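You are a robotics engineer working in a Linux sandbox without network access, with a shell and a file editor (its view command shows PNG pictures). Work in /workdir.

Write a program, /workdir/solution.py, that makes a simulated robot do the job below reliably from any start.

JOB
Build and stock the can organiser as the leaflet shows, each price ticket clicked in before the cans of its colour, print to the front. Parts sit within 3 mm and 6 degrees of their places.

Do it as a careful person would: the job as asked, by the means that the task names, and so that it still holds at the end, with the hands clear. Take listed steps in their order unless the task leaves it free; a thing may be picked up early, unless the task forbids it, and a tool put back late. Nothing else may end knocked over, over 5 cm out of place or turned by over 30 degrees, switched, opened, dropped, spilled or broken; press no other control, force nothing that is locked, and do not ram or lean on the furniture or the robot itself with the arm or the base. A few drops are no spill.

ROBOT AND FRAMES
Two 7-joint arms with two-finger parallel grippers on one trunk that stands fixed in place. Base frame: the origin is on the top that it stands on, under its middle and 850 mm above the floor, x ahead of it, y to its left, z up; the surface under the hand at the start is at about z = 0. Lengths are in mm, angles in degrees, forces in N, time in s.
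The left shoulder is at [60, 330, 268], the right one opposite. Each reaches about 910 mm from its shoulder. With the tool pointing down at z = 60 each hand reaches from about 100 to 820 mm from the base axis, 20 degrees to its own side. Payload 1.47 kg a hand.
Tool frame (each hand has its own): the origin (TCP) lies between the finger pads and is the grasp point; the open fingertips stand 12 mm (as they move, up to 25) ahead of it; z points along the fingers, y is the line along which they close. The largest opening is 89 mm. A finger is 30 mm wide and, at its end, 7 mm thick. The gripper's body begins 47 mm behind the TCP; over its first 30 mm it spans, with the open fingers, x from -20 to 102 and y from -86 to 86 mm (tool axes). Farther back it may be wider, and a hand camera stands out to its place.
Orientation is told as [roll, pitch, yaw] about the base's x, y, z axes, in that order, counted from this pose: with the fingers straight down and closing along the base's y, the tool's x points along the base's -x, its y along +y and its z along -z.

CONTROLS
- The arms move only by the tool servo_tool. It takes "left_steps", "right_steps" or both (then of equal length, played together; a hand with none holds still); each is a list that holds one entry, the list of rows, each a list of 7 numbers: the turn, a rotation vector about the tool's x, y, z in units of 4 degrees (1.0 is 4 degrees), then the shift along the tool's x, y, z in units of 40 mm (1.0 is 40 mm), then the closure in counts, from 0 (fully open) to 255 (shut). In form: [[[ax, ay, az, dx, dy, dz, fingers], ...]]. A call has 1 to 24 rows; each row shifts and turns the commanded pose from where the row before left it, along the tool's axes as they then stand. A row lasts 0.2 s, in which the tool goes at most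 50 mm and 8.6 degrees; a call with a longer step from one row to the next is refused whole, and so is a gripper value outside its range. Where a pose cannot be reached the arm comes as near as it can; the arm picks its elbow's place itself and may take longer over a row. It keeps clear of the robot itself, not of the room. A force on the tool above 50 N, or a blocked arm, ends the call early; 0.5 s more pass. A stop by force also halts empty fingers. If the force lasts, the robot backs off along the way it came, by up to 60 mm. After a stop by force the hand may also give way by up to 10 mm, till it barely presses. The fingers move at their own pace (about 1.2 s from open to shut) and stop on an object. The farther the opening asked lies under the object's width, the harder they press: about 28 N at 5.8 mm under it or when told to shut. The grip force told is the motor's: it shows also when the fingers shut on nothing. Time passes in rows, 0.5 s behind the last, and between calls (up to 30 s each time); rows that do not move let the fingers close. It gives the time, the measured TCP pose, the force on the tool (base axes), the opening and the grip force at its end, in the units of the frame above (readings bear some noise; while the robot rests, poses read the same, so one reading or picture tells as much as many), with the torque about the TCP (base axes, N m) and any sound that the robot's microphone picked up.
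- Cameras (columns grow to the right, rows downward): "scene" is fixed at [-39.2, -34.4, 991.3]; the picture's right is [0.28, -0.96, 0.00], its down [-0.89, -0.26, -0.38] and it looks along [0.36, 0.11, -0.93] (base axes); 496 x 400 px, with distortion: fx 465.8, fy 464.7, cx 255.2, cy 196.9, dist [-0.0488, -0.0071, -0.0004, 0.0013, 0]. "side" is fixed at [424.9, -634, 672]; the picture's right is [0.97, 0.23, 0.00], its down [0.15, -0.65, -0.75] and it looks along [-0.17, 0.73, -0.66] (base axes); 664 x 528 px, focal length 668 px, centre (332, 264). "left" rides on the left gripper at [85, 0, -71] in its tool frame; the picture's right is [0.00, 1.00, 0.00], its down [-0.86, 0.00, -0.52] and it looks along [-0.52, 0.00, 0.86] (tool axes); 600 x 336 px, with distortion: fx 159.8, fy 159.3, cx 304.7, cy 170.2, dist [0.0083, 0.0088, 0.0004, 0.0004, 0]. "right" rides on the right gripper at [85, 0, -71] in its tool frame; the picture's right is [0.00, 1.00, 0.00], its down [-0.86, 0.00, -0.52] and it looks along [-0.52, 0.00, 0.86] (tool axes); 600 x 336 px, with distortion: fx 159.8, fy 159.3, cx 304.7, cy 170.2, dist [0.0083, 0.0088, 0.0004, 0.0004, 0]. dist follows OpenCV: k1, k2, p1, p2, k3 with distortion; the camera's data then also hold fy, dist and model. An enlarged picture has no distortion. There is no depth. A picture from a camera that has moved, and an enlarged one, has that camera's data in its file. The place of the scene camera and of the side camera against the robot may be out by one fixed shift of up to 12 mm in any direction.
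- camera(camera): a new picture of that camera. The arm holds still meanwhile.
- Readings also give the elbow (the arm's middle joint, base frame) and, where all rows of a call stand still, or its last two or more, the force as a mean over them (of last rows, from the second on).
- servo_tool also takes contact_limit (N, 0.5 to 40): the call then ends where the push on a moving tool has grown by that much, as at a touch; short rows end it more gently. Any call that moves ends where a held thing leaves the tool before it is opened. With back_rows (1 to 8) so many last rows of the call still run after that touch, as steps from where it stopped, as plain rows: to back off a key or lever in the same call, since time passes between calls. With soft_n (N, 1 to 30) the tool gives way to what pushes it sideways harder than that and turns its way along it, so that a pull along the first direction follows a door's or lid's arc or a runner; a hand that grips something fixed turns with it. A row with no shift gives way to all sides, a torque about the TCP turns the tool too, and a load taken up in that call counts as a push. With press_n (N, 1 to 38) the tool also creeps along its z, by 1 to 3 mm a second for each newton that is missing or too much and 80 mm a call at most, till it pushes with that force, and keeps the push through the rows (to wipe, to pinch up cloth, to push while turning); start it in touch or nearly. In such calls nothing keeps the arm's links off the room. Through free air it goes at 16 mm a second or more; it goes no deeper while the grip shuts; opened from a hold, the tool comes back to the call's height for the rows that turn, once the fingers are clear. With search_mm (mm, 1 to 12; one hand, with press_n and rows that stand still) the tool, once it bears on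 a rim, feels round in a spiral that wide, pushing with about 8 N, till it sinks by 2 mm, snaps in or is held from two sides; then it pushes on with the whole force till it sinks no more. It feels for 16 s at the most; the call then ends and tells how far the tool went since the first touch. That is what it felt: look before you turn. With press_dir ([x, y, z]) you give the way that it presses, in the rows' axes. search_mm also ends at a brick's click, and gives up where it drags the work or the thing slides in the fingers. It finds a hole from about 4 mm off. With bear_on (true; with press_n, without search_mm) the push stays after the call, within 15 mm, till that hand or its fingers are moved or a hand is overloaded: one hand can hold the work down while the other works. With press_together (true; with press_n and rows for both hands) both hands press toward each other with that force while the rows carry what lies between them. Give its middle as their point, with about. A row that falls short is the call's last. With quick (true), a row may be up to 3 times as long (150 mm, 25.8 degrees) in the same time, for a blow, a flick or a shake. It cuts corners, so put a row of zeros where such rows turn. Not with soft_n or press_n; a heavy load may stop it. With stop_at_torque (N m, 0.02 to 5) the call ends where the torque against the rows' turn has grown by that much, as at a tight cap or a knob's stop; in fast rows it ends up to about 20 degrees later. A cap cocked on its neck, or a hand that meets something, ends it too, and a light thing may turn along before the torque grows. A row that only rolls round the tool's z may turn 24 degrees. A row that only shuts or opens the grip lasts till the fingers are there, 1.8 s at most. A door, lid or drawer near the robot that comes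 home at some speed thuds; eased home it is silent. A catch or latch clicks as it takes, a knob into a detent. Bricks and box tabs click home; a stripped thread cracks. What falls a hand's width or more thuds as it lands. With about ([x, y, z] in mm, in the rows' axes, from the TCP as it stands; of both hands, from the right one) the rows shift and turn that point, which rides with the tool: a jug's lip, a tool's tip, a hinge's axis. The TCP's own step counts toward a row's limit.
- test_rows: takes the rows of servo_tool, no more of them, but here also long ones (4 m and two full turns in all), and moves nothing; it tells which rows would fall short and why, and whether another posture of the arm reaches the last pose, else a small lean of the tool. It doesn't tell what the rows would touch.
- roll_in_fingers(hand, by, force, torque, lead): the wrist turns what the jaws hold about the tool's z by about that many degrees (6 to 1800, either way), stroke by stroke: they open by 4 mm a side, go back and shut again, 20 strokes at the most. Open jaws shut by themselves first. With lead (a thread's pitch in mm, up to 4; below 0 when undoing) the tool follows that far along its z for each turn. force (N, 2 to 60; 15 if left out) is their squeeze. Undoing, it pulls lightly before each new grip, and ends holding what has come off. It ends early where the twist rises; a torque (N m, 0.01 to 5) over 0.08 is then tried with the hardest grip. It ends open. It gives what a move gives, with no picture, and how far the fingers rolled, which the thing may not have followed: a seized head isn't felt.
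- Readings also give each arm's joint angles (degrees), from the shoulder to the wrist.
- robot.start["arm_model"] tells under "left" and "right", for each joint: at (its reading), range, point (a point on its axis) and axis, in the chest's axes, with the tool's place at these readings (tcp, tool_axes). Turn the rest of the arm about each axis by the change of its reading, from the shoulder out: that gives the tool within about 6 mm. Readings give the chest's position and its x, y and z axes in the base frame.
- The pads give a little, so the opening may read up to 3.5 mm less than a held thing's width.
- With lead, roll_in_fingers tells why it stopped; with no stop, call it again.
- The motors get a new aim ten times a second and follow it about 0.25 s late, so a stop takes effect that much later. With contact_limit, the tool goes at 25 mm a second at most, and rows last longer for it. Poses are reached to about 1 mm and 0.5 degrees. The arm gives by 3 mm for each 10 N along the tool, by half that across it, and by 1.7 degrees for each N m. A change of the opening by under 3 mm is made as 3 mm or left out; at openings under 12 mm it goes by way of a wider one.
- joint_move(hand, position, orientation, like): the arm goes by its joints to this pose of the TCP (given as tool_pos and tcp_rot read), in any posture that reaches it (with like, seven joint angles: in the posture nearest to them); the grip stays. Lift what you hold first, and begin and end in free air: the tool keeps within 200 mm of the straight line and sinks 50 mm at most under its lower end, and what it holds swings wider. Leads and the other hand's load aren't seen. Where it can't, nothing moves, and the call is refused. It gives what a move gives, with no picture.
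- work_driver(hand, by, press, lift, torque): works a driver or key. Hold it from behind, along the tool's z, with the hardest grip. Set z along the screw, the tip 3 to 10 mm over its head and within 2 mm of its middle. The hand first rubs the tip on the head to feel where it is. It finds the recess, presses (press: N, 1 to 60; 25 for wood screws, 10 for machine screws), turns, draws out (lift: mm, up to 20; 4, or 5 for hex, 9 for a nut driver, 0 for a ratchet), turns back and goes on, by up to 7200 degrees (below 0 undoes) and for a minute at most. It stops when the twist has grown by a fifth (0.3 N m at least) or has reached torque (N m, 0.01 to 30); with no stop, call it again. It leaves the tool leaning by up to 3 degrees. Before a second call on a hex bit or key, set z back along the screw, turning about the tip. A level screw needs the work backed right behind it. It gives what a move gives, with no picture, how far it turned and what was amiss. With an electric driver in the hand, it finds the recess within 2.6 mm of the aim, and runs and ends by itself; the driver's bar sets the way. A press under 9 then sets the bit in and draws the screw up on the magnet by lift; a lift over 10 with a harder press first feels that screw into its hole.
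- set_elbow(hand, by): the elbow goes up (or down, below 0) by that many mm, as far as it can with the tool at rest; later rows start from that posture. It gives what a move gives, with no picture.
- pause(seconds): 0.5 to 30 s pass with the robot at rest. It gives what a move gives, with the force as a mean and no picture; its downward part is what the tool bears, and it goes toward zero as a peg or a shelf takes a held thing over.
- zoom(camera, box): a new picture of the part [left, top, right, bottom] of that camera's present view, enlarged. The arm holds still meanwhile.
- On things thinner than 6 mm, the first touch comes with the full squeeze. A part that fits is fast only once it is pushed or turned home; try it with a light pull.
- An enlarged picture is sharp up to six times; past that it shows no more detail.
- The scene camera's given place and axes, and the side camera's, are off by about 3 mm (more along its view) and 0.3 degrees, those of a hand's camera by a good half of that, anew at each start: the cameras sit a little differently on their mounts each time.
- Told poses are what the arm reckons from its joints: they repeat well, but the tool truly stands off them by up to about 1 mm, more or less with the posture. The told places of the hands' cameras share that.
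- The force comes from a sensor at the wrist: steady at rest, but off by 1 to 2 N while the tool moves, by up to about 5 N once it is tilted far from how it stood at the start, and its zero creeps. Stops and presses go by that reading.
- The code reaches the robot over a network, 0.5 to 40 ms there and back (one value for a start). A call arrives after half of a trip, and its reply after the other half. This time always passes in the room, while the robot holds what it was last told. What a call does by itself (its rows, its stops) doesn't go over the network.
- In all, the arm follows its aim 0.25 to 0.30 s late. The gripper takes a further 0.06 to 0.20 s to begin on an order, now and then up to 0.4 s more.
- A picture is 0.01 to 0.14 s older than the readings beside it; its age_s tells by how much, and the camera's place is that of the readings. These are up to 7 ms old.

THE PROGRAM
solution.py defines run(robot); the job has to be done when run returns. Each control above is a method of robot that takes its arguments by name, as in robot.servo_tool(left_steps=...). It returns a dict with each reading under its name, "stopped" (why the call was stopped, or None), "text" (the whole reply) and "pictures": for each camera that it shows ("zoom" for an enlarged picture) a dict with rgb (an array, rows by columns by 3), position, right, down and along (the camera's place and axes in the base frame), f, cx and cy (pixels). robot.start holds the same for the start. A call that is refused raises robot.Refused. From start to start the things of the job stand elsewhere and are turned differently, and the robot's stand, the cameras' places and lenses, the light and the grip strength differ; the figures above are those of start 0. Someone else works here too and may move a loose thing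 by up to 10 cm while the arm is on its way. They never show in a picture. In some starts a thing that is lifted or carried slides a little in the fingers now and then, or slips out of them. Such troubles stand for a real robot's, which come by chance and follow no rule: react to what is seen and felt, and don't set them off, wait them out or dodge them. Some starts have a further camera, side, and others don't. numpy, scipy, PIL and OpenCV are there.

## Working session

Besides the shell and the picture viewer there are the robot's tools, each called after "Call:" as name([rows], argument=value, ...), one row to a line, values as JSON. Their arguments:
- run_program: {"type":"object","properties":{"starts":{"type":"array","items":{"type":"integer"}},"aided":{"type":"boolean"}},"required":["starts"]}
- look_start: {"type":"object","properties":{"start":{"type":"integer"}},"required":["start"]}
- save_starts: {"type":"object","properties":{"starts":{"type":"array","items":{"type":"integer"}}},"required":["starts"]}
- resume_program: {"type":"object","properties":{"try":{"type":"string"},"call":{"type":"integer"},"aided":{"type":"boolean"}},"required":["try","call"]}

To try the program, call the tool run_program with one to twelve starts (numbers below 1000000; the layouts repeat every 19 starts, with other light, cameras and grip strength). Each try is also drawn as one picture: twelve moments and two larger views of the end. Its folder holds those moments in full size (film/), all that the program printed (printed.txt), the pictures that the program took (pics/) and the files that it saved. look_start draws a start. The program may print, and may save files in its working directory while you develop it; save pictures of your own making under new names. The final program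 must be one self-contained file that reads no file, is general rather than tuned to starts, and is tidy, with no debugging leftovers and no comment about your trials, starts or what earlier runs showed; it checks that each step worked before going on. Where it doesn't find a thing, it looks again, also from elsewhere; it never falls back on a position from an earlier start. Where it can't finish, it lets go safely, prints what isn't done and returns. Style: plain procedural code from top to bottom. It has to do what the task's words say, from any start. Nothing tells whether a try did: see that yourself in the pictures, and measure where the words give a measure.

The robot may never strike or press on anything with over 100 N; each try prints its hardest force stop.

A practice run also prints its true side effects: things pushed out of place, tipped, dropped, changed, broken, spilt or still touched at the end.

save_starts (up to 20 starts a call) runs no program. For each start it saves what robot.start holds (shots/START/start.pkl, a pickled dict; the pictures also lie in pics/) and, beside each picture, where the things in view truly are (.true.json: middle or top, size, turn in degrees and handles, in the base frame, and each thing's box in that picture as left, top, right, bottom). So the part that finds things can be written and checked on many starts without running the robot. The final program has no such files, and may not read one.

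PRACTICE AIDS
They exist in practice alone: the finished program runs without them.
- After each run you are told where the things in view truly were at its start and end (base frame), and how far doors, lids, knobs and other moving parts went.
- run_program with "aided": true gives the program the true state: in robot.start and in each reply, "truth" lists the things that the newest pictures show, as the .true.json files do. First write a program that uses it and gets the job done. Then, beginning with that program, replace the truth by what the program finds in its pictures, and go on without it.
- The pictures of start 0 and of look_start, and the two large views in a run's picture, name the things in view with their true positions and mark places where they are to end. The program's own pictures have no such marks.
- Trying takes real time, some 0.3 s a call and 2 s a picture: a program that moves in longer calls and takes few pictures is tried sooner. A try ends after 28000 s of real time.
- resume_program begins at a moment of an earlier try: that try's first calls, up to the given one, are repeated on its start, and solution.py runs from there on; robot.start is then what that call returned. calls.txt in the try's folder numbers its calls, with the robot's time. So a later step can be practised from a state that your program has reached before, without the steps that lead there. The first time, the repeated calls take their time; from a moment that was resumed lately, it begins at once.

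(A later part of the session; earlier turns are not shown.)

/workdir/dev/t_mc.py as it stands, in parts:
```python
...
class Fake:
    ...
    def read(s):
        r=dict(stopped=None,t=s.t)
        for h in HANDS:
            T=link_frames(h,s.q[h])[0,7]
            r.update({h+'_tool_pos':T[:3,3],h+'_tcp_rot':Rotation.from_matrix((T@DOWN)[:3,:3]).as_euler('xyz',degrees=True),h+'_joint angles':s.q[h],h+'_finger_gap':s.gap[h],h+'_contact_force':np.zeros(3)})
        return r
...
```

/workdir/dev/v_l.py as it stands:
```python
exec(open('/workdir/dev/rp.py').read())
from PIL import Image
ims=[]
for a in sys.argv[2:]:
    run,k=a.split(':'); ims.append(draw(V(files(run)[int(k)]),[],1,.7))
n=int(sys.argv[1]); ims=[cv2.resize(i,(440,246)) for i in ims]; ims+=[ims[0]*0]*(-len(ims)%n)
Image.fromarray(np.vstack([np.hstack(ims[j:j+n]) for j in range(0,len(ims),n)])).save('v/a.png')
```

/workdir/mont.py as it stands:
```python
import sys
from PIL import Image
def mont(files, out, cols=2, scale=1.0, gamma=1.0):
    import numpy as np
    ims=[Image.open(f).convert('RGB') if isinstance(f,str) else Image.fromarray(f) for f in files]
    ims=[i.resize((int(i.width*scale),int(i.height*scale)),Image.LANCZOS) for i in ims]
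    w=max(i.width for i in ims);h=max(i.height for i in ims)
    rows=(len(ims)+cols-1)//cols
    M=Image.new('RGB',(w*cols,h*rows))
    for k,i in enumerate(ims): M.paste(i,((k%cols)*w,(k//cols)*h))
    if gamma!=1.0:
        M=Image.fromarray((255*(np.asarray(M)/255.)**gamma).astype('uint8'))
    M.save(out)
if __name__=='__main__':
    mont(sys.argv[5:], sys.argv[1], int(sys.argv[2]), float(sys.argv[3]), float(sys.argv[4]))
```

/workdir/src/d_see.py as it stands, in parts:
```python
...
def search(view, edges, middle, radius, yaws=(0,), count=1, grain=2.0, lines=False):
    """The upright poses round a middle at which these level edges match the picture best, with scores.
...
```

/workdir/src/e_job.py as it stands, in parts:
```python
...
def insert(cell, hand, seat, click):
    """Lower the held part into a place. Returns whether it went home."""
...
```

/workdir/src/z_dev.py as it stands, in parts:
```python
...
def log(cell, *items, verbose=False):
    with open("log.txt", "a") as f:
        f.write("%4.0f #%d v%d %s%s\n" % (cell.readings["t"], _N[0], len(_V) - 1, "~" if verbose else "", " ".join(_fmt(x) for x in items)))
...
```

```bash
cd /workdir && cat > /tmp/q.py <<'EOF'
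import glob,re
n=0
for f in sorted(glob.glob('runs/0[234]*/log.txt')):
    if int(f[5:8])<28: continue
    L=open(f,errors='ignore').read().split('\n'); kind=None
    for i,l in enumerate(L):
        m=re.match(r'\s*\d+ #\d+ (?:v\d+ )?(\d+) (ticket|can|tall stop|low stop|divider)',l)
        if m: kind=m.group(2)
        m=re.search(r'  down (\S+) ',l)
        if m and kind=='ticket':
            n+=1
            if m.group(1)=='None' or float(m.group(1))>4.5:
                seq=[]
                for x in L[i:i+10]:
                    x=re.sub(r'^\s*\d+ #\d+ (v\d+ )?','',x).strip()
                    x=x.replace("{'press_n': ","").replace("'search_mm': 4}","S").replace('stopped in row 2 ','').replace('servo_tool ','')
                    seq.append(x[:62])
                    if 'seen' in x or 'SLIPPED' in x: break
                print(f[5:-8],' | '.join(seq))
print(n)
EOF
python3 /tmp/q.py
```

```text
028_start106 down 4.8 0 (0.30 -0.80 -2.4) (snap) | pressed 10} (246.6 177.3 65.2) (-4.3 3.0 9.5) (snap) | ~  let go (-4.1 2.6 9.4) | seen <250.9 177.9 18.0|-93.4> 0.73 (0.20 0.30) 0.23
029_start117 down 5.0 0 (1.2 0.30 -2.7) (snap) | pressed 10} (247.6 249.6 65.4) (-4.1 2.4 10.4) (snap) | ~  let go (-2.8 1.5 7.2) | seen <251.4 249.8 18.0|-88.3> 1.0 (0.22 0.23) 0.23
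032_start0 down 43.1 0 (-0.60 0.90 0.10) () | caught False (7.7 -0.60 0.90) (-0.60 1.2 -0.10) | pressed 12, S (202.3 48.0 95.2) (-1.8 -1.0 10.2) () | caught True (1.8 1.5 -1.9) (-0.70 0.90 1.1) | pressed 14} (202.3 45.1 94.5) (-3.1 -1.3 14.9) () | pressed 22} (202.4 41.1 93.5) (-3.1 -2.3 21.6) () | pressed 32} (202.2 37.3 91.5) (-5.5 -6.6 30.1) () | ~  base <286.4 57.1 18.0|0.3> moved (0.15 0.11) 0.66 | load | down 37.1 0 (-1.2 1.2 2.9) ()
032_start0 down 37.1 0 (-1.2 1.2 2.9) () | caught False (6.5 0.70 -0.60) (-0.60 1.3 -0.10) | pressed 12, S (195.1 56.4 95.4) (-2.5 0.80 8.5) () | caught False (6.9 0.90 -1.2) (-1.2 1.0 6.1) | down 35.7 5 (-1.1 1.0 0.10) () | caught False (7.3 -0.30 0.80) (-0.90 1.1 -0.30) | pressed 12, S (199.2 46.1 65.3) (-2.9 0.70 7.8) () | caught False (6.8 2.6 -1.5) (-1.1 1.0 -0.50) | down 4.6 -5 (-0.60 1.6 0.60) () | pressed 10} (200.1 63.9 64.6) (1.0 3.9 8.3) ()
032_start0 down 35.7 5 (-1.1 1.0 0.10) () | caught False (7.3 -0.30 0.80) (-0.90 1.1 -0.30) | pressed 12, S (199.2 46.1 65.3) (-2.9 0.70 7.8) () | caught False (6.8 2.6 -1.5) (-1.1 1.0 -0.50) | down 4.6 -5 (-0.60 1.6 0.60) () | pressed 10} (200.1 63.9 64.6) (1.0 3.9 8.3) () | pressed 14} (200.4 63.9 64.4) (1.3 6.5 13.9) () | pressed 22} (202.8 63.8 61.7) (7.5 10.8 21.0) () | pressed 32} (199.6 60.8 45.3) (-0.90 2.4 12.1) () | ~  let go (-0.60 1.2 1.1)
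032_start0 down 4.6 -5 (-0.60 1.6 0.60) () | pressed 10} (200.1 63.9 64.6) (1.0 3.9 8.3) () | pressed 14} (200.4 63.9 64.4) (1.3 6.5 13.9) () | pressed 22} (202.8 63.8 61.7) (7.5 10.8 21.0) () | pressed 32} (199.6 60.8 45.3) (-0.90 2.4 12.1) () | ~  let go (-0.60 1.2 1.1) | seen None 0.35 False False true d(26.6 -0.70 5.0) yaw 0 tilt 0
032_start0 down 14.0 0 (-0.40 1.0 0.60) () | caught False (7.2 -0.50 0.00) (-0.10 0.90 -0.10) | pressed 12, S (201.5 120.2 74.6) (1.7 1.5 5.8) () | caught False (5.2 1.7 -2.5) (-1.4 0.20 4.1) | down 13.9 5 (-0.20 1.2 1.2) () | caught False (7.4 -1.2 -0.10) (-0.10 0.60 0.10) | pressed 12, S (199.9 117.5 73.9) (1.0 2.7 6.7) () | caught True (1.5 0.70 -2.5) (0.10 0.70 0.70) | pressed 14} (200.8 116.6 73.8) (-0.30 2.6 11.8) () | pressed 22} (201.9 116.0 73.1) (0.20 6.8 20.9) ()
032_start0 down 13.9 5 (-0.20 1.2 1.2) () | caught False (7.4 -1.2 -0.10) (-0.10 0.60 0.10) | pressed 12, S (199.9 117.5 73.9) (1.0 2.7 6.7) () | caught True (1.5 0.70 -2.5) (0.10 0.70 0.70) | pressed 14} (200.8 116.6 73.8) (-0.30 2.6 11.8) () | pressed 22} (201.9 116.0 73.1) (0.20 6.8 20.9) () | pressed 32} (205.5 113.5 68.1) (6.6 5.8 26.1) () | ~  let go (-0.60 1.1 0.00) | seen None 0.13 False False true d(25.2 -2.9 -8.0) yaw -81 tilt
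033_start12 down 10.3 0 (0.60 -0.70 0.60) () | caught False (-1.7 6.7 0.20) (0.50 -0.40 -0.40) | ~STOP (right hand): it sank and bears again, or is held from t | pressed 12, S (310.4 141.7 55.5) (1.2 1.2 -0.20) (snap) | ~  let go (1.2 1.2 -0.20) | seen <312.2 141.9 18.0|5.6> 1.0 (0.15 0.91) 0.89 true d(-2.2 2
033_start4 down 10.0 0 (0.20 1.2 0.20) () | caught False (7.4 0.40 -0.40) (-0.10 1.1 -0.50) | ~STOP (left hand): it sank and bears again, or is held from tw | pressed 12, S (243.7 194.2 60.5) (0.00 0.10 0.10) (snap) | ~  let go (0.00 0.10 0.10) | seen <248.0 193.1 18.0|-88.6> 1.0 (0.29 0.27) 0.17 true d(27.0
033_start7 down 8.3 0 (-0.30 0.40 0.00) () | caught False (6.7 1.0 0.30) (-0.20 0.70 -0.30) | ~STOP (left hand): it sank and bears again, or is held from tw | pressed 12, S (229.0 164.7 59.5) (0.10 0.30 0.20) (snap) | ~  let go (0.10 0.30 0.20) | seen <232.9 165.0 18.0|-87.1> 0.81 (0.52 0.73) 0.70 true d(25.
034_start0 down 9.7 0 (0.50 0.70 -0.30) () | caught False (7.3 0.80 0.00) (0.50 0.30 -1.0) | ~STOP (left hand): it sank and bears again, or is held from tw | pressed 12, S (193.8 -128.3 50.7) (0.30 0.10 -0.10) () | ~  let go (0.30 0.10 -0.10) | 17 ticket orange left lean 0 cost 9.6 None | seen <195.0 -136.9 16.0|-87.0> 0.99 (1.9 0.49) 0.40
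034_start13 down 14.6 0 (-0.70 -0.10 0.50) () | caught False (-0.20 7.7 -0.70) (0.20 -0.10 -0.60) | pressed 12, S (327.9 153.8 72.4) (6.5 -1.7 7.9) () | caught True (-3.5 2.2 -2.7) (0.10 -0.10 -0.20) | pressed 14} (329.1 151.0 71.0) (-3.2 -1.4 14.6) () | pressed 22} (329.7 147.7 68.8) (-6.0 -6.7 20.0) () | pressed 32} (330.1 145.9 54.9) (-7.5 -12.1 18.8) () | ~  let go (0.10 0.40 -0.20) | seen None 0.00 False False true d(-2.4 25.6 5.0) yaw 0 tilt 0
034_start6 down 12.6 0 (0.60 0.00 0.90) () | caught False (6.6 -0.30 -0.30) (-0.20 0.70 -0.60) | ~STOP (right hand): it sank and bears again, or is held from t | pressed 12, S (254.0 321.1 59.2) (-0.40 2.4 6.4) () | pressed 14} (254.1 321.7 60.2) (-1.0 -1.7 13.9) () | pressed 22} (254.0 322.0 59.6) (-1.8 -2.1 22.3) () | pressed 32} (254.3 322.8 58.7) (-2.8 -5.7 32.0) () | STOP stopped in row 1 (right hand): the force on the tool pass | SLIPPED OUT ()
037_start4 down 10.0 0 (0.00 0.90 0.00) () | caught False (7.1 -0.40 0.10) (0.00 1.2 -0.70) | ~STOP (left hand): it sank and bears again, or is held from tw | pressed 12, S (246.4 194.7 59.9) (0.40 0.00 0.00) (snap) | ~  let go (0.40 0.00 0.00) | seen <251.4 193.5 18.0|-88.7> 1.0 (0.65 0.32) 0.32 true d(25.7
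038_start306 down 5.8 0 (0.70 -1.0 -2.6) (snap) | pressed 10} (325.0 151.0 66.2) (-4.9 2.5 10.6) (snap) | ~  let go (-3.7 1.8 8.5) | seen <324.7 146.9 18.0|175.3> 0.77 (0.12 0.36) 0.32
038_start313 down 7.6 0 (0.00 2.2 0.40) () | caught False (6.9 -0.60 0.20) (-0.20 0.40 -0.60) | ~STOP (left hand): it sank and bears again, or is held from tw | pressed 12, S (181.9 154.9 59.9) (0.10 0.30 0.30) (snap) | ~  let go (0.10 0.30 0.30) | seen <184.8 154.1 18.0|-92.9> 1.0 (0.46 0.21) 0.11
042_start380 down 13.7 0 (0.00 0.40 0.30) () | ~  let go (0.00 0.40 0.30) | SLIPPED OUT ()
042_start381 down 9.9 0 (-0.10 0.60 1.2) () | caught False (7.5 0.20 0.70) (-0.40 0.50 0.30) | pressed 12, S (191.1 -130.8 58.5) (-0.20 -0.90 10.5) () | caught False (7.4 -0.90 0.50) (-2.3 1.1 0.90) | down 9.6 5 (-0.60 0.10 0.80) () | caught False (6.6 -0.40 0.10) (-0.40 0.40 0.10) | pressed 12, S (192.7 -137.8 67.2) (1.3 1.9 7.8) () | caught False (6.8 -0.40 0.00) (-0.60 0.30 0.10) | down 8.4 -5 (-0.80 0.60 0.90) () | caught False (7.0 -0.30 -0.20) (-0.80 0.10 0.20)
042_start381 down 9.6 5 (-0.60 0.10 0.80) () | caught False (6.6 -0.40 0.10) (-0.40 0.40 0.10) | pressed 12, S (192.7 -137.8 67.2) (1.3 1.9 7.8) () | caught False (6.8 -0.40 0.00) (-0.60 0.30 0.10) | down 8.4 -5 (-0.80 0.60 0.90) () | caught False (7.0 -0.30 -0.20) (-0.80 0.10 0.20) | pressed 12, S (187.2 -121.6 64.7) (-1.4 -3.8 8.6) () | caught False (7.7 -0.40 0.60) (-0.70 -0.20 0.20) | down 5.8 10 (-0.80 0.70 1.1) () | pressed 10} (192.5 -140.5 64.5) (-0.80 5.5 11.3) ()
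042_start381 down 8.4 -5 (-0.80 0.60 0.90) () | caught False (7.0 -0.30 -0.20) (-0.80 0.10 0.20) | pressed 12, S (187.2 -121.6 64.7) (-1.4 -3.8 8.6) () | caught False (7.7 -0.40 0.60) (-0.70 -0.20 0.20) | down 5.8 10 (-0.80 0.70 1.1) () | pressed 10} (192.5 -140.5 64.5) (-0.80 5.5 11.3) () | ~  let go (-1.5 4.5 9.7) | 17 ticket orange left lean 10 cost 12.6  None | seen None 0.25 False False
042_start381 down 5.8 10 (-0.80 0.70 1.1) () | pressed 10} (192.5 -140.5 64.5) (-0.80 5.5 11.3) () | ~  let go (-1.5 4.5 9.7) | 17 ticket orange left lean 10 cost 12.6  None | seen None 0.25 False False
042_start382 down 9.8 0 (-0.40 0.70 0.50) () | caught False (7.3 -0.20 -0.30) (-0.50 0.40 -0.30) | ~STOP (left hand): it sank and bears again, or is held from tw | pressed 12, S (196.0 -135.0 58.1) (-0.60 0.70 0.30) () | ~  let go (-0.60 0.70 0.30) | 17 ticket orange left lean 10 cost 15.9  None | seen <198.9 -135.0 16.0|-90.0> 1.0 (2.2 0.43) 0.41
042_start385 down 9.5 0 (-0.20 0.00 0.10) () | caught False (7.0 1.0 -0.60) (-0.10 -0.30 0.20) | ~STOP (left hand): it sank and bears again, or is held from tw | pressed 12, S (164.1 21.3 60.0) (-1.8 -0.70 0.60) (snap) | ~  let go (-1.8 -0.70 0.60) | seen <168.0 21.8 18.0|-83.6> 1.0 (0.35 0.29) 0.04
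042_start387 down 9.2 0 (0.20 0.10 0.30) () | caught False (7.0 0.50 -0.30) (0.00 0.10 0.00) | ~STOP (left hand): it sank and bears again, or is held from tw | pressed 12, S (233.9 32.7 60.9) (0.10 -0.20 0.80) (snap) | ~  let go (0.10 -0.20 0.80) | seen <238.5 33.5 18.0|-87.2> 1.0 (0.66 0.19) 0.15
043_start100 down 8.8 0 (-0.30 -0.90 0.00) () | caught False (7.4 0.40 -0.20) (-0.50 -1.0 -0.70) | ~STOP (right hand): it sank and bears again, or is held from t | pressed 12, S (156.3 86.5 60.3) (-0.30 0.30 0.30) (snap) | ~  let go (-0.30 0.30 0.30) | seen <161.4 87.3 18.0|-83.9> 0.99 (0.42 0.48) 0.48
043_start101 down 9.6 0 (0.30 0.20 0.50) () | caught False (6.8 -0.30 0.30) (0.10 -0.10 -0.60) | ~STOP (left hand): it sank and bears again, or is held from tw | pressed 12, S (237.5 196.3 56.5) (0.00 0.00 -0.20) () | pressed 14} (240.0 196.1 54.7) (0.30 1.9 13.3) () | pressed 22} (242.5 195.9 51.5) (3.1 2.9 18.0) () | pressed 32} (245.1 195.5 43.8) (5.1 5.3 26.0) () | ~  let go (0.50 0.00 -0.30) | seen None 0.27 False False
043_start102 down 8.0 0 (-2.0 0.70 1.8) () | caught False (6.8 1.3 0.00) (-1.5 0.50 0.10) | ~STOP (left hand): it sank and bears again, or is held from tw | pressed 12, S (246.8 165.8 50.4) (-1.0 0.80 -0.40) () | pressed 14} (247.7 165.1 49.5) (-3.2 7.9 16.2) () | pressed 22} (248.5 165.4 48.3) (-3.8 8.1 20.6) () | STOP stopped in row 5 (left hand): the force on the tool passe | pressed 32} (248.3 164.5 41.8) (-4.0 1.5 7.2) () | in hand (3.4 10.7) 0.37 was  now  1.1 9.6 (0.37 0.26 0.18 0.27 | ~  base <342.1 102.8 18.0|2.0> moved (0.33 0.02) 0.82
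043_start103 down 10.3 0 (-0.80 0.60 0.10) () | caught False (6.4 -0.10 -0.10) (-1.8 0.50 0.20) | ~STOP (right hand): it sank and bears again, or is held from t | pressed 12, S (236.0 321.1 60.2) (-1.0 0.20 1.5) (snap) | ~  let go (-1.0 0.20 1.5) | seen <240.5 321.3 18.0|-88.1> 0.81 (1.1 0.93) 0.93
043_start106 down 9.0 0 (0.60 0.00 0.30) () | caught False (7.0 -0.70 0.00) (0.50 0.70 -0.80) | ~STOP (right hand): it sank and bears again, or is held from t | pressed 12, S (246.9 177.8 60.7) (0.20 0.90 0.30) (snap) | ~  let go (0.20 0.90 0.30) | seen <250.8 177.8 18.0|-93.1> 0.86 (0.15 0.77) 0.70
043_start109 down 8.8 0 (0.40 0.50 0.80) () | caught False (7.0 0.20 0.10) (0.00 0.10 0.00) | ~STOP (left hand): it sank and bears again, or is held from tw | pressed 12, S (245.5 104.9 58.2) (0.10 0.20 0.10) () | pressed 14} (246.6 104.2 57.6) (-1.0 6.7 13.0) () | pressed 22} (249.3 104.5 55.7) (3.3 9.7 20.4) () | pressed 32} (252.3 103.6 50.5) (3.8 12.4 31.0) () | ~  let go (0.70 -0.30 0.70) | seen None 0.40 False False
043_start112 down 8.0 0 (0.40 0.30 0.30) () | caught False (6.8 -0.20 0.10) (0.20 0.10 0.30) | ~STOP (right hand): it sank and bears again, or is held from t | pressed 12, S (242.3 323.2 60.9) (0.80 -1.9 3.5) () | pressed 14} (243.7 322.6 58.4) (0.00 -9.7 13.3) (snap) | ~  let go (1.4 -6.6 11.8) | seen <248.7 322.3 18.0|-90.3> 0.84 (1.9 1.6) 1.6
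322
```

```bash
cd /workdir && cat > /tmp/q.py <<'EOF'
import glob,re,numpy as np
for f in sorted(glob.glob('runs/0[234]*/log.txt')):
    if int(f[5:8])<28: continue
    L=open(f,errors='ignore').read().split('\n'); kind=None
    try: T=open(f.replace('log.txt','replies.txt'),errors='ignore').read()
    except: continue
    def pos(n,hand):
        m=re.search(r'^#%d .*?\n(.*?)(?=^#\d+ |\Z)'%n,T,re.S|re.M).group(1)
        return np.array(eval(re.search(hand+r'_tool_pos\W+(\[.*?\])',m).group(1))),np.array(eval(re.search(hand+r'_tcp_rot\W+(\[.*?\])',m).group(1))),float(re.search(r'\bt\W+([\d.]+)',m).group(1))
    for i,l in enumerate(L):
        m=re.match(r'\s*\d+ #\d+ (?:v\d+ )?(\d+) (ticket|can|tall stop|low stop|divider)',l)
        if m: kind=m.group(2); ho=0
        if 'HANDED' in l: ho+=1
        m=re.search(r'#(\d+) .*  down (\S+) ',l)
        if m: nd=int(m.group(1)); dn=m.group(2)
        m=re.search(r"#(\d+) .*\((\w+) hand\): it sank",l)
        if m:
            a,r,t=pos(nd,m.group(2)); b,_,t2=pos(int(m.group(1)),m.group(2)); y=np.radians(r[2]); d=b-a
            print(f[5:-8],kind,'ho',ho,dn,'tool x %.1f y %.1f z %.1f'%(d[0]*np.cos(y)+d[1]*np.sin(y),-d[0]*np.sin(y)+d[1]*np.cos(y),d[2]),'rot',r,'%.0fs'%(t2-t),L[i+1][-8:])
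EOF
python3 /tmp/q.py; python3 - <<'EOF'
import glob,sys
sys.path.insert(0,'/workdir')
from mont import mont
print(sorted(glob.glob('/workdir/runs/043_start101/film/*')))
EOF
awk '/v85 spotted/{f=1} f' /workdir/runs/043_start101/log.txt | grep -v "~" | cut -c1-170 | head -60
```

```text
028_start106 divider ho 0 20.7 tool x 4.3 y 0.0 z -10.6 rot [-0.3 -0.3 -3.3] 11s 0.30) ()
028_start108 divider ho 0 16.5 tool x -1.4 y 0.3 z -11.0 rot [  0.1 -15.   97.4] 7s  5.2) ()
028_start111 divider ho 1 17.4 tool x 2.7 y -0.2 z -17.2 rot [  0.1  25.6 -91.7] 8s 0.80) ()
029_start112 divider ho 0 8.2 tool x 1.1 y 2.0 z -8.3 rot [-1.000e-01  0.000e+00  1.796e+02] 10s 0.60) ()
029_start117 tall stop ho 0 17.0 tool x 3.3 y 0.5 z -9.3 rot [ 0.  -0.3 91.8] 11s  1.0) ()
029_start117 divider ho 0 8.2 tool x 1.8 y -0.9 z -8.3 rot [ 0.00e+00 -1.00e-01 -1.78e+02] 8s 0.70) ()
030_start136 low stop ho 0 8.7 tool x 1.3 y -1.2 z -8.4 rot [ -0.1  29.9 -88.1] 10s 0.10) ()
031_start212 low stop ho 0 7.7 tool x 1.5 y -1.6 z -7.9 rot [ -0.2  30.  -88.3] 9s 0.40) ()
031_start225 divider ho 0 10.0 tool x -3.5 y -0.1 z -10.2 rot [ -0.1  29.9 -91.6] 8s 0.70) ()
032_start0 tall stop ho 1 10.5 tool x 3.1 y 3.5 z -8.5 rot [  0.    0.1 -89.3] 12s  1.0) ()
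032_start15 divider ho 0 7.8 tool x -0.1 y -0.4 z -8.0 rot [-1.00e-01 -1.00e-01  1.79e+02] 6s 0.60) ()
032_start15 divider ho 2 9.8 tool x 3.2 y -1.2 z -10.0 rot [0.000e+00 1.000e-01 1.788e+02] 11s 0.50) ()
032_start4 tall stop ho 0 10.0 tool x 0.8 y 1.8 z -10.1 rot [ 0.1  0.  91.7] 10s 0.80) ()
032_start4 low stop ho 2 10.2 tool x -3.3 y -0.1 z -10.3 rot [  0.1   0.  -88.3] 10s 0.30) ()
032_start4 divider ho 0 7.6 tool x 1.0 y -0.7 z -7.7 rot [-1.000e-01 -1.000e-01 -1.783e+02] 6s 0.20) ()
032_start7 divider ho 0 7.9 tool x 1.1 y -0.6 z -7.7 rot [-2.00e-01 -1.00e-01 -1.77e+02] 6s 0.40) ()
033_start12 ticket ho 1 10.3 tool x -2.3 y -0.6 z -9.8 rot [ 0.  -0.1  5.7] 13s ) (snap)
033_start15 divider ho 2 9.2 tool x -2.1 y -0.9 z -10.6 rot [ 0.   0.2 -0.4] 9s 0.30) ()
033_start4 low stop ho 2 10.8 tool x -3.3 y -0.6 z -9.9 rot [  0.1   0.1 -88.5] 11s 0.50) ()
033_start4 divider ho 1 10.1 tool x -2.7 y 0.3 z -9.9 rot [ 0.  -0.1  1.6] 10s 0.70) ()
033_start4 ticket ho 0 10.0 tool x -0.3 y 1.8 z -10.0 rot [ 0.  -0.3  1.7] 8s ) (snap)
033_start7 ticket ho 0 8.3 tool x 0.7 y 0.8 z -9.0 rot [0.  0.  2.8] 7s ) (snap)
034_start0 ticket ho 0 9.7 tool x 1.4 y -1.7 z -10.1 rot [  0.  -25.  -86.5] 8s 0.10) ()
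034_start13 low stop ho 0 15.5 tool x 0.7 y -0.4 z -9.8 rot [ 0.  14.8  7.8] 8s  1.3) ()
034_start17 divider ho 0 9.9 tool x -1.0 y 0.2 z -10.3 rot [ 0.2 14.8  0.9] 7s  1.9) ()
034_start18 low stop ho 0 9.3 tool x 2.6 y 1.4 z -10.5 rot [  0.  -45.1 167.1] 10s  1.6) ()
034_start4 divider ho 0 9.7 tool x 2.8 y -2.1 z -9.9 rot [-1.000e-01  2.000e-01 -1.787e+02] 7s 0.10) ()
034_start6 ticket ho 1 12.6 tool x -6.3 y -6.6 z -13.3 rot [1.000e-01 7.000e+00 1.745e+02] 14s  6.4) ()
035_start0 tall stop ho 0 9.4 tool x -2.6 y 0.1 z -8.9 rot [  0.   0. -90.] 16s  1.0) ()
035_start14 tall stop ho 3 10.2 tool x 3.1 y 1.7 z -9.9 rot [  0.1  15.  -90.1] 12s 0.60) ()
035_start15 divider ho 2 9.6 tool x 2.9 y -0.7 z -10.5 rot [1.000e-01 0.000e+00 1.791e+02] 17s  2.3) ()
035_start18 divider ho 0 9.8 tool x 2.3 y 0.2 z -9.8 rot [ 0.1  0.1 76.8] 8s  1.1) ()
035_start4 divider ho 0 7.7 tool x 1.4 y -0.2 z -7.7 rot [ 0.000e+00 -1.000e-01 -1.781e+02] 7s 0.20) ()
035_start4 divider ho 0 10.0 tool x -1.0 y 1.2 z -9.7 rot [ 0.  -0.3  1.4] 7s 0.40) ()
036_start1 tall stop ho 0 10.0 tool x 4.9 y 1.4 z -9.9 rot [  0.    0.  -94.1] 13s 0.50) ()
036_start12 low stop ho 0 7.8 tool x -0.6 y -0.1 z -8.0 rot [-0.1  0.2  3.4] 6s  1.1) ()
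036_start4 low stop ho 0 8.8 tool x 2.2 y -0.1 z -10.2 rot [  0.2 -14.9  91.5] 12s 0.20) ()
036_start4 divider ho 0 7.7 tool x 0.7 y -0.4 z -8.0 rot [ 1.000e-01  1.000e-01 -1.784e+02] 6s  1.0) ()
036_start4 divider ho 0 7.8 tool x -1.2 y -0.3 z -8.1 rot [-3.000e-01  1.000e-01 -1.788e+02] 8s  2.7) ()
037_start4 divider ho 0 8.9 tool x 1.6 y -0.4 z -9.1 rot [-1.000e-01 -2.000e-01 -1.785e+02] 7s 0.90) ()
037_start4 ticket ho 0 10.0 tool x -0.8 y 1.9 z -10.2 rot [0.1 0.  1.6] 7s ) (snap)
038_start307 tall stop ho 0 16.6 tool x -0.3 y -0.1 z -9.6 rot [-0.1 -0.1 92. ] 8s 0.60) ()
038_start312 divider ho 0 10.1 tool x 1.8 y 1.8 z -10.3 rot [  -0.2    0.  -177.7] 12s  1.3) ()
038_start313 tall stop ho 0 13.1 tool x 1.1 y -0.4 z -9.6 rot [-0.2 -0.1 87.1] 10s 0.90) ()
038_start313 ticket ho 0 7.6 tool x -0.2 y 0.7 z -7.7 rot [ 0.3  7.  -3. ] 8s ) (snap)
040_start105 divider ho 0 8.0 tool x 0.3 y 1.6 z -8.1 rot [0.000e+00 1.000e-01 1.774e+02] 10s 0.50) ()
041_start107 low stop ho 0 9.4 tool x -0.2 y -2.6 z -9.9 rot [0. 0. 3.] 14s 0.50) ()
041_start107 divider ho 0 7.9 tool x 0.3 y 0.3 z -7.7 rot [  0.   -0.2 -85.2] 6s  4.1) ()
041_start109 divider ho 0 13.2 tool x 3.1 y -0.6 z -8.7 rot [  0.    0.  179.5] 16s 0.90) ()
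041_start123 divider ho 0 7.8 tool x 0.0 y -0.9 z -7.7 rot [-1.000e-01  1.000e-01  1.776e+02] 6s 0.40) ()
042_start382 ticket ho 0 9.8 tool x 2.0 y 0.4 z -10.0 rot [-1.000e-01 -6.900e+00  1.798e+02] 8s 0.30) ()
042_start385 ticket ho 0 9.5 tool x -0.4 y 0.9 z -9.8 rot [-0.1 -0.2  6. ] 13s ) (snap)
042_start387 ticket ho 0 9.2 tool x -1.0 y 1.0 z -9.1 rot [0.1 0.1 2.6] 7s ) (snap)
043_start100 ticket ho 2 8.8 tool x 1.1 y -0.1 z -10.2 rot [ 0.  -5.3  6. ] 9s ) (snap)
043_start101 ticket ho 1 9.6 tool x -1.9 y -3.6 z -13.3 rot [-0.3 -4.9 -4.7] 20s 0.20) ()
043_start102 ticket ho 0 8.0 tool x -7.4 y 0.6 z -12.3 rot [-0.9 -7.9  3.8] 20s 0.40) ()
043_start103 ticket ho 0 10.3 tool x 1.1 y 0.8 z -10.3 rot [-1.000e-01  7.000e+00 -1.783e+02] 13s ) (snap)
043_start105 low stop ho 0 12.2 tool x 2.9 y -0.2 z -10.3 rot [ -0.1  30.1 -93. ] 9s 0.90) ()
043_start106 ticket ho 1 9.0 tool x 0.5 y 0.2 z -10.1 rot [ 0.4 -3.9 -5. ] 10s ) (snap)
043_start107 divider ho 0 9.3 tool x 0.2 y -0.4 z -9.1 rot [  0.   -0.3 -85.4] 7s  2.1) ()
043_start108 tall stop ho 0 15.4 tool x 0.8 y -0.5 z -9.5 rot [ 0.1 14.9  7.6] 10s  1.0) ()
043_start109 ticket ho 2 8.8 tool x -6.2 y 2.4 z -12.3 rot [ 0.3  3.4 -0.3] 20s 0.10) ()
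043_start111 divider ho 0 10.2 tool x -3.6 y -0.8 z -10.4 rot [  0.1  29.9 -91.7] 9s 0.20) ()
043_start112 ticket ho 4 8.0 tool x 2.1 y -0.5 z -7.8 rot [  0.   12.  179.9] 10s  3.5) ()
['/workdir/runs/043_start101/film/00_0s.png', '/workdir/runs/043_start101/film/01_38s.png', '/workdir/runs/043_start101/film/02_72s.png', '/workdir/runs/043_start101/film/03_107s.png', '/workdir/runs/043_start101/film/04_152s.png', '/workdir/runs/043_start101/film/05_213s.png', '/workdir/runs/043_start101/film/06_298s.png', '/workdir/runs/043_start101/film/07_414s.png', '/workdir/runs/043_start101/film/08_583s.png', '/workdir/runs/043_start101/film/09_690s.png', '/workdir/runs/043_start101/film/10_809s.png', '/workdir/runs/043_start101/film/11_907s.png']
 704 #494 v85 spotted ticket blue <200.5 154.9 4.8|-173.8> (0.69 0.72) tilt 88.5  ((0.69 0.72) (0.62 0.76) (0.63 0.73) (0.62 0.74) (0.62 0.73) (0.62 0.73) (0.62 0.73) (0.
 704 #494 v85 16 ticket blue right lean (fallen 0.00 1 40.0 9.2 5) cost 40.2  None
 733 #505 v86   seen <200.0 155.2 4.4|-173.7> 0.84 (0.69 0.10) 88.5 
 738 #507 v86   reached -2.4 (0.10 0.60 1.0)
 744 #513 v87   in hand (1.3 0.97) 0.67 was  now  90.0 89.9 (0.67 0.52 0.62 0.35 0.64 0.37 0.16 0.27 0.01 0.25 -0.10 0.26 0.02)
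 744 #513 v87 NO DELIVERY None
 744 #513 v87   hand-over options 69 (11.2 68.5 68.5)
 744 #513 v87   meeting 0.60 <366.0 103.1 318.7|160.9> (-10.5 -11.6 -10.0 134.2 60.9 105.4 11.6) (69.4 -16.7 3.0 120.7 -40.9 56.7 -79.7)
 758 #521 v87   taker (-0.02 -0.31 0.77) 
 764 #525 v87 HANDED OVER True
 771 #531 v88   in hand (2.4 2.3) 0.98 was  now  71.8 73.6 (0.98 0.89 0.89 0.31 0.84 0.31 0.68 0.48 0.19 0.45 0.21 0.59 0.32)
 778 #536 v89   load 
 782 #538 v89   down 9.6 0 (0.30 0.20 0.50) ()
 784 #540 v89   caught False (6.8 -0.30 0.30) (0.10 -0.10 -0.60)
 801 #542 v89    pressed {'press_n': 12, 'search_mm': 4} (237.5 196.3 56.5) (0.00 0.00 -0.20) ()
 803 #543 v89    pressed {'press_n': 14} (240.0 196.1 54.7) (0.30 1.9 13.3) ()
 805 #544 v89    pressed {'press_n': 22} (242.5 195.9 51.5) (3.1 2.9 18.0) ()
 806 #545 v89    pressed {'press_n': 32} (245.1 195.5 43.8) (5.1 5.3 26.0) ()
 814 #551 v90   seen None 0.27 False False 
 814 #551 v90   check <0.0 -0.0 0.0|-0.0> 0.00 -0.00
 814 #551 v90 17 ticket orange left lean 0 cost 17.6  None
 820 #556 v91   seen <248.9 -78.8 16.0|-86.4> 0.99 (1.4 0.55) 0.42 
 835 #565 v92   load 
 839 #567 v92   down 0.10 0 (-0.80 1.3 -1.4) (snap)
 843 #571 v93   seen <250.1 265.7 18.0|-93.7> 0.99 (0.79 0.34) 0.27 
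 843 #571 v93   check <-0.7 -0.3 0.0|0.2> 0.83 -0.49
 843 #571 v93 18 ticket black left lean 7 cost 18.6  None
 849 #576 v94   seen <244.4 -7.0 16.0|-86.4> 0.90 (1.4 0.20) 0.18 
 860 #583 v94 FORCED DROP lift 0 (244.8 -7.3 61.1) 1.6
 864 #586 v94 SLIPPED OUT (snap)
 864 #586 v94 18 ticket black left lean 7 cost 16.9  None
 868 #590 v95   seen <244.8 -7.0 16.0|-86.0> 0.88 (0.35 0.37) 0.22 
 880 #599 v96   load 
 884 #601 v96   down 0.20 0 (0.10 2.6 0.30) (snap)
 890 #605 v97   seen <254.7 331.5 18.0|-94.2> 0.78 (0.57 0.40) 0.22 
 890 #605 v97   check <-0.6 0.0 0.0|-0.3> 0.57 -0.09
 892 #608 v98 inspect 0.69 (False False False 1.4 1.1 0.51 1.1 0.67 1.4)
 898 #611 v99 inspect 0.66 (0.04 False 0.31 1.7 1.2 3.2 0.50 1.0 0.72)
 902 #612 v99 suspect 1
 903 #614 v100   seen <386.7 188.6 18.0|-93.9> 0.90 (1.3 0.36) 0.06 
 903 #614 v100   check <1.3 -0.4 0.0|-0.1> 1.4 -0.28
 907 #616 v100 end 975.8
```

```bash
cd /workdir && grep -c . /dev/null; grep -H -A1 "seen None" runs/04[23]*/log.txt runs/03[89]*/log.txt | grep "check" | cut -c1-100; cat runs/043_start10[0-9]/printed.txt | head -20; python3 dev/v_l.py 2 043_start101:90 043_start101:99 043_start109:100 043_start109:98
```

```text
0
runs/043_start101/log.txt- 814 #551 v90   check <0.0 -0.0 0.0|-0.0> 0.00 -0.00
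runs/043_start109/log.txt- 896 #599 v100   check <0.0 0.0 0.0|0.0> 0.00 0.00
The organiser is built and stocked.
The organiser is built and stocked.
The organiser is built and stocked.
The organiser is built and stocked.
The organiser is built and stocked.
The organiser is built and stocked.
The organiser is built and stocked.
Stopped: the ticket could not be put in
Not in place: blue ticket, orange ticket, black ticket
Stopped: no hand can bring a black ticket to its place
Not in place: black ticket
```

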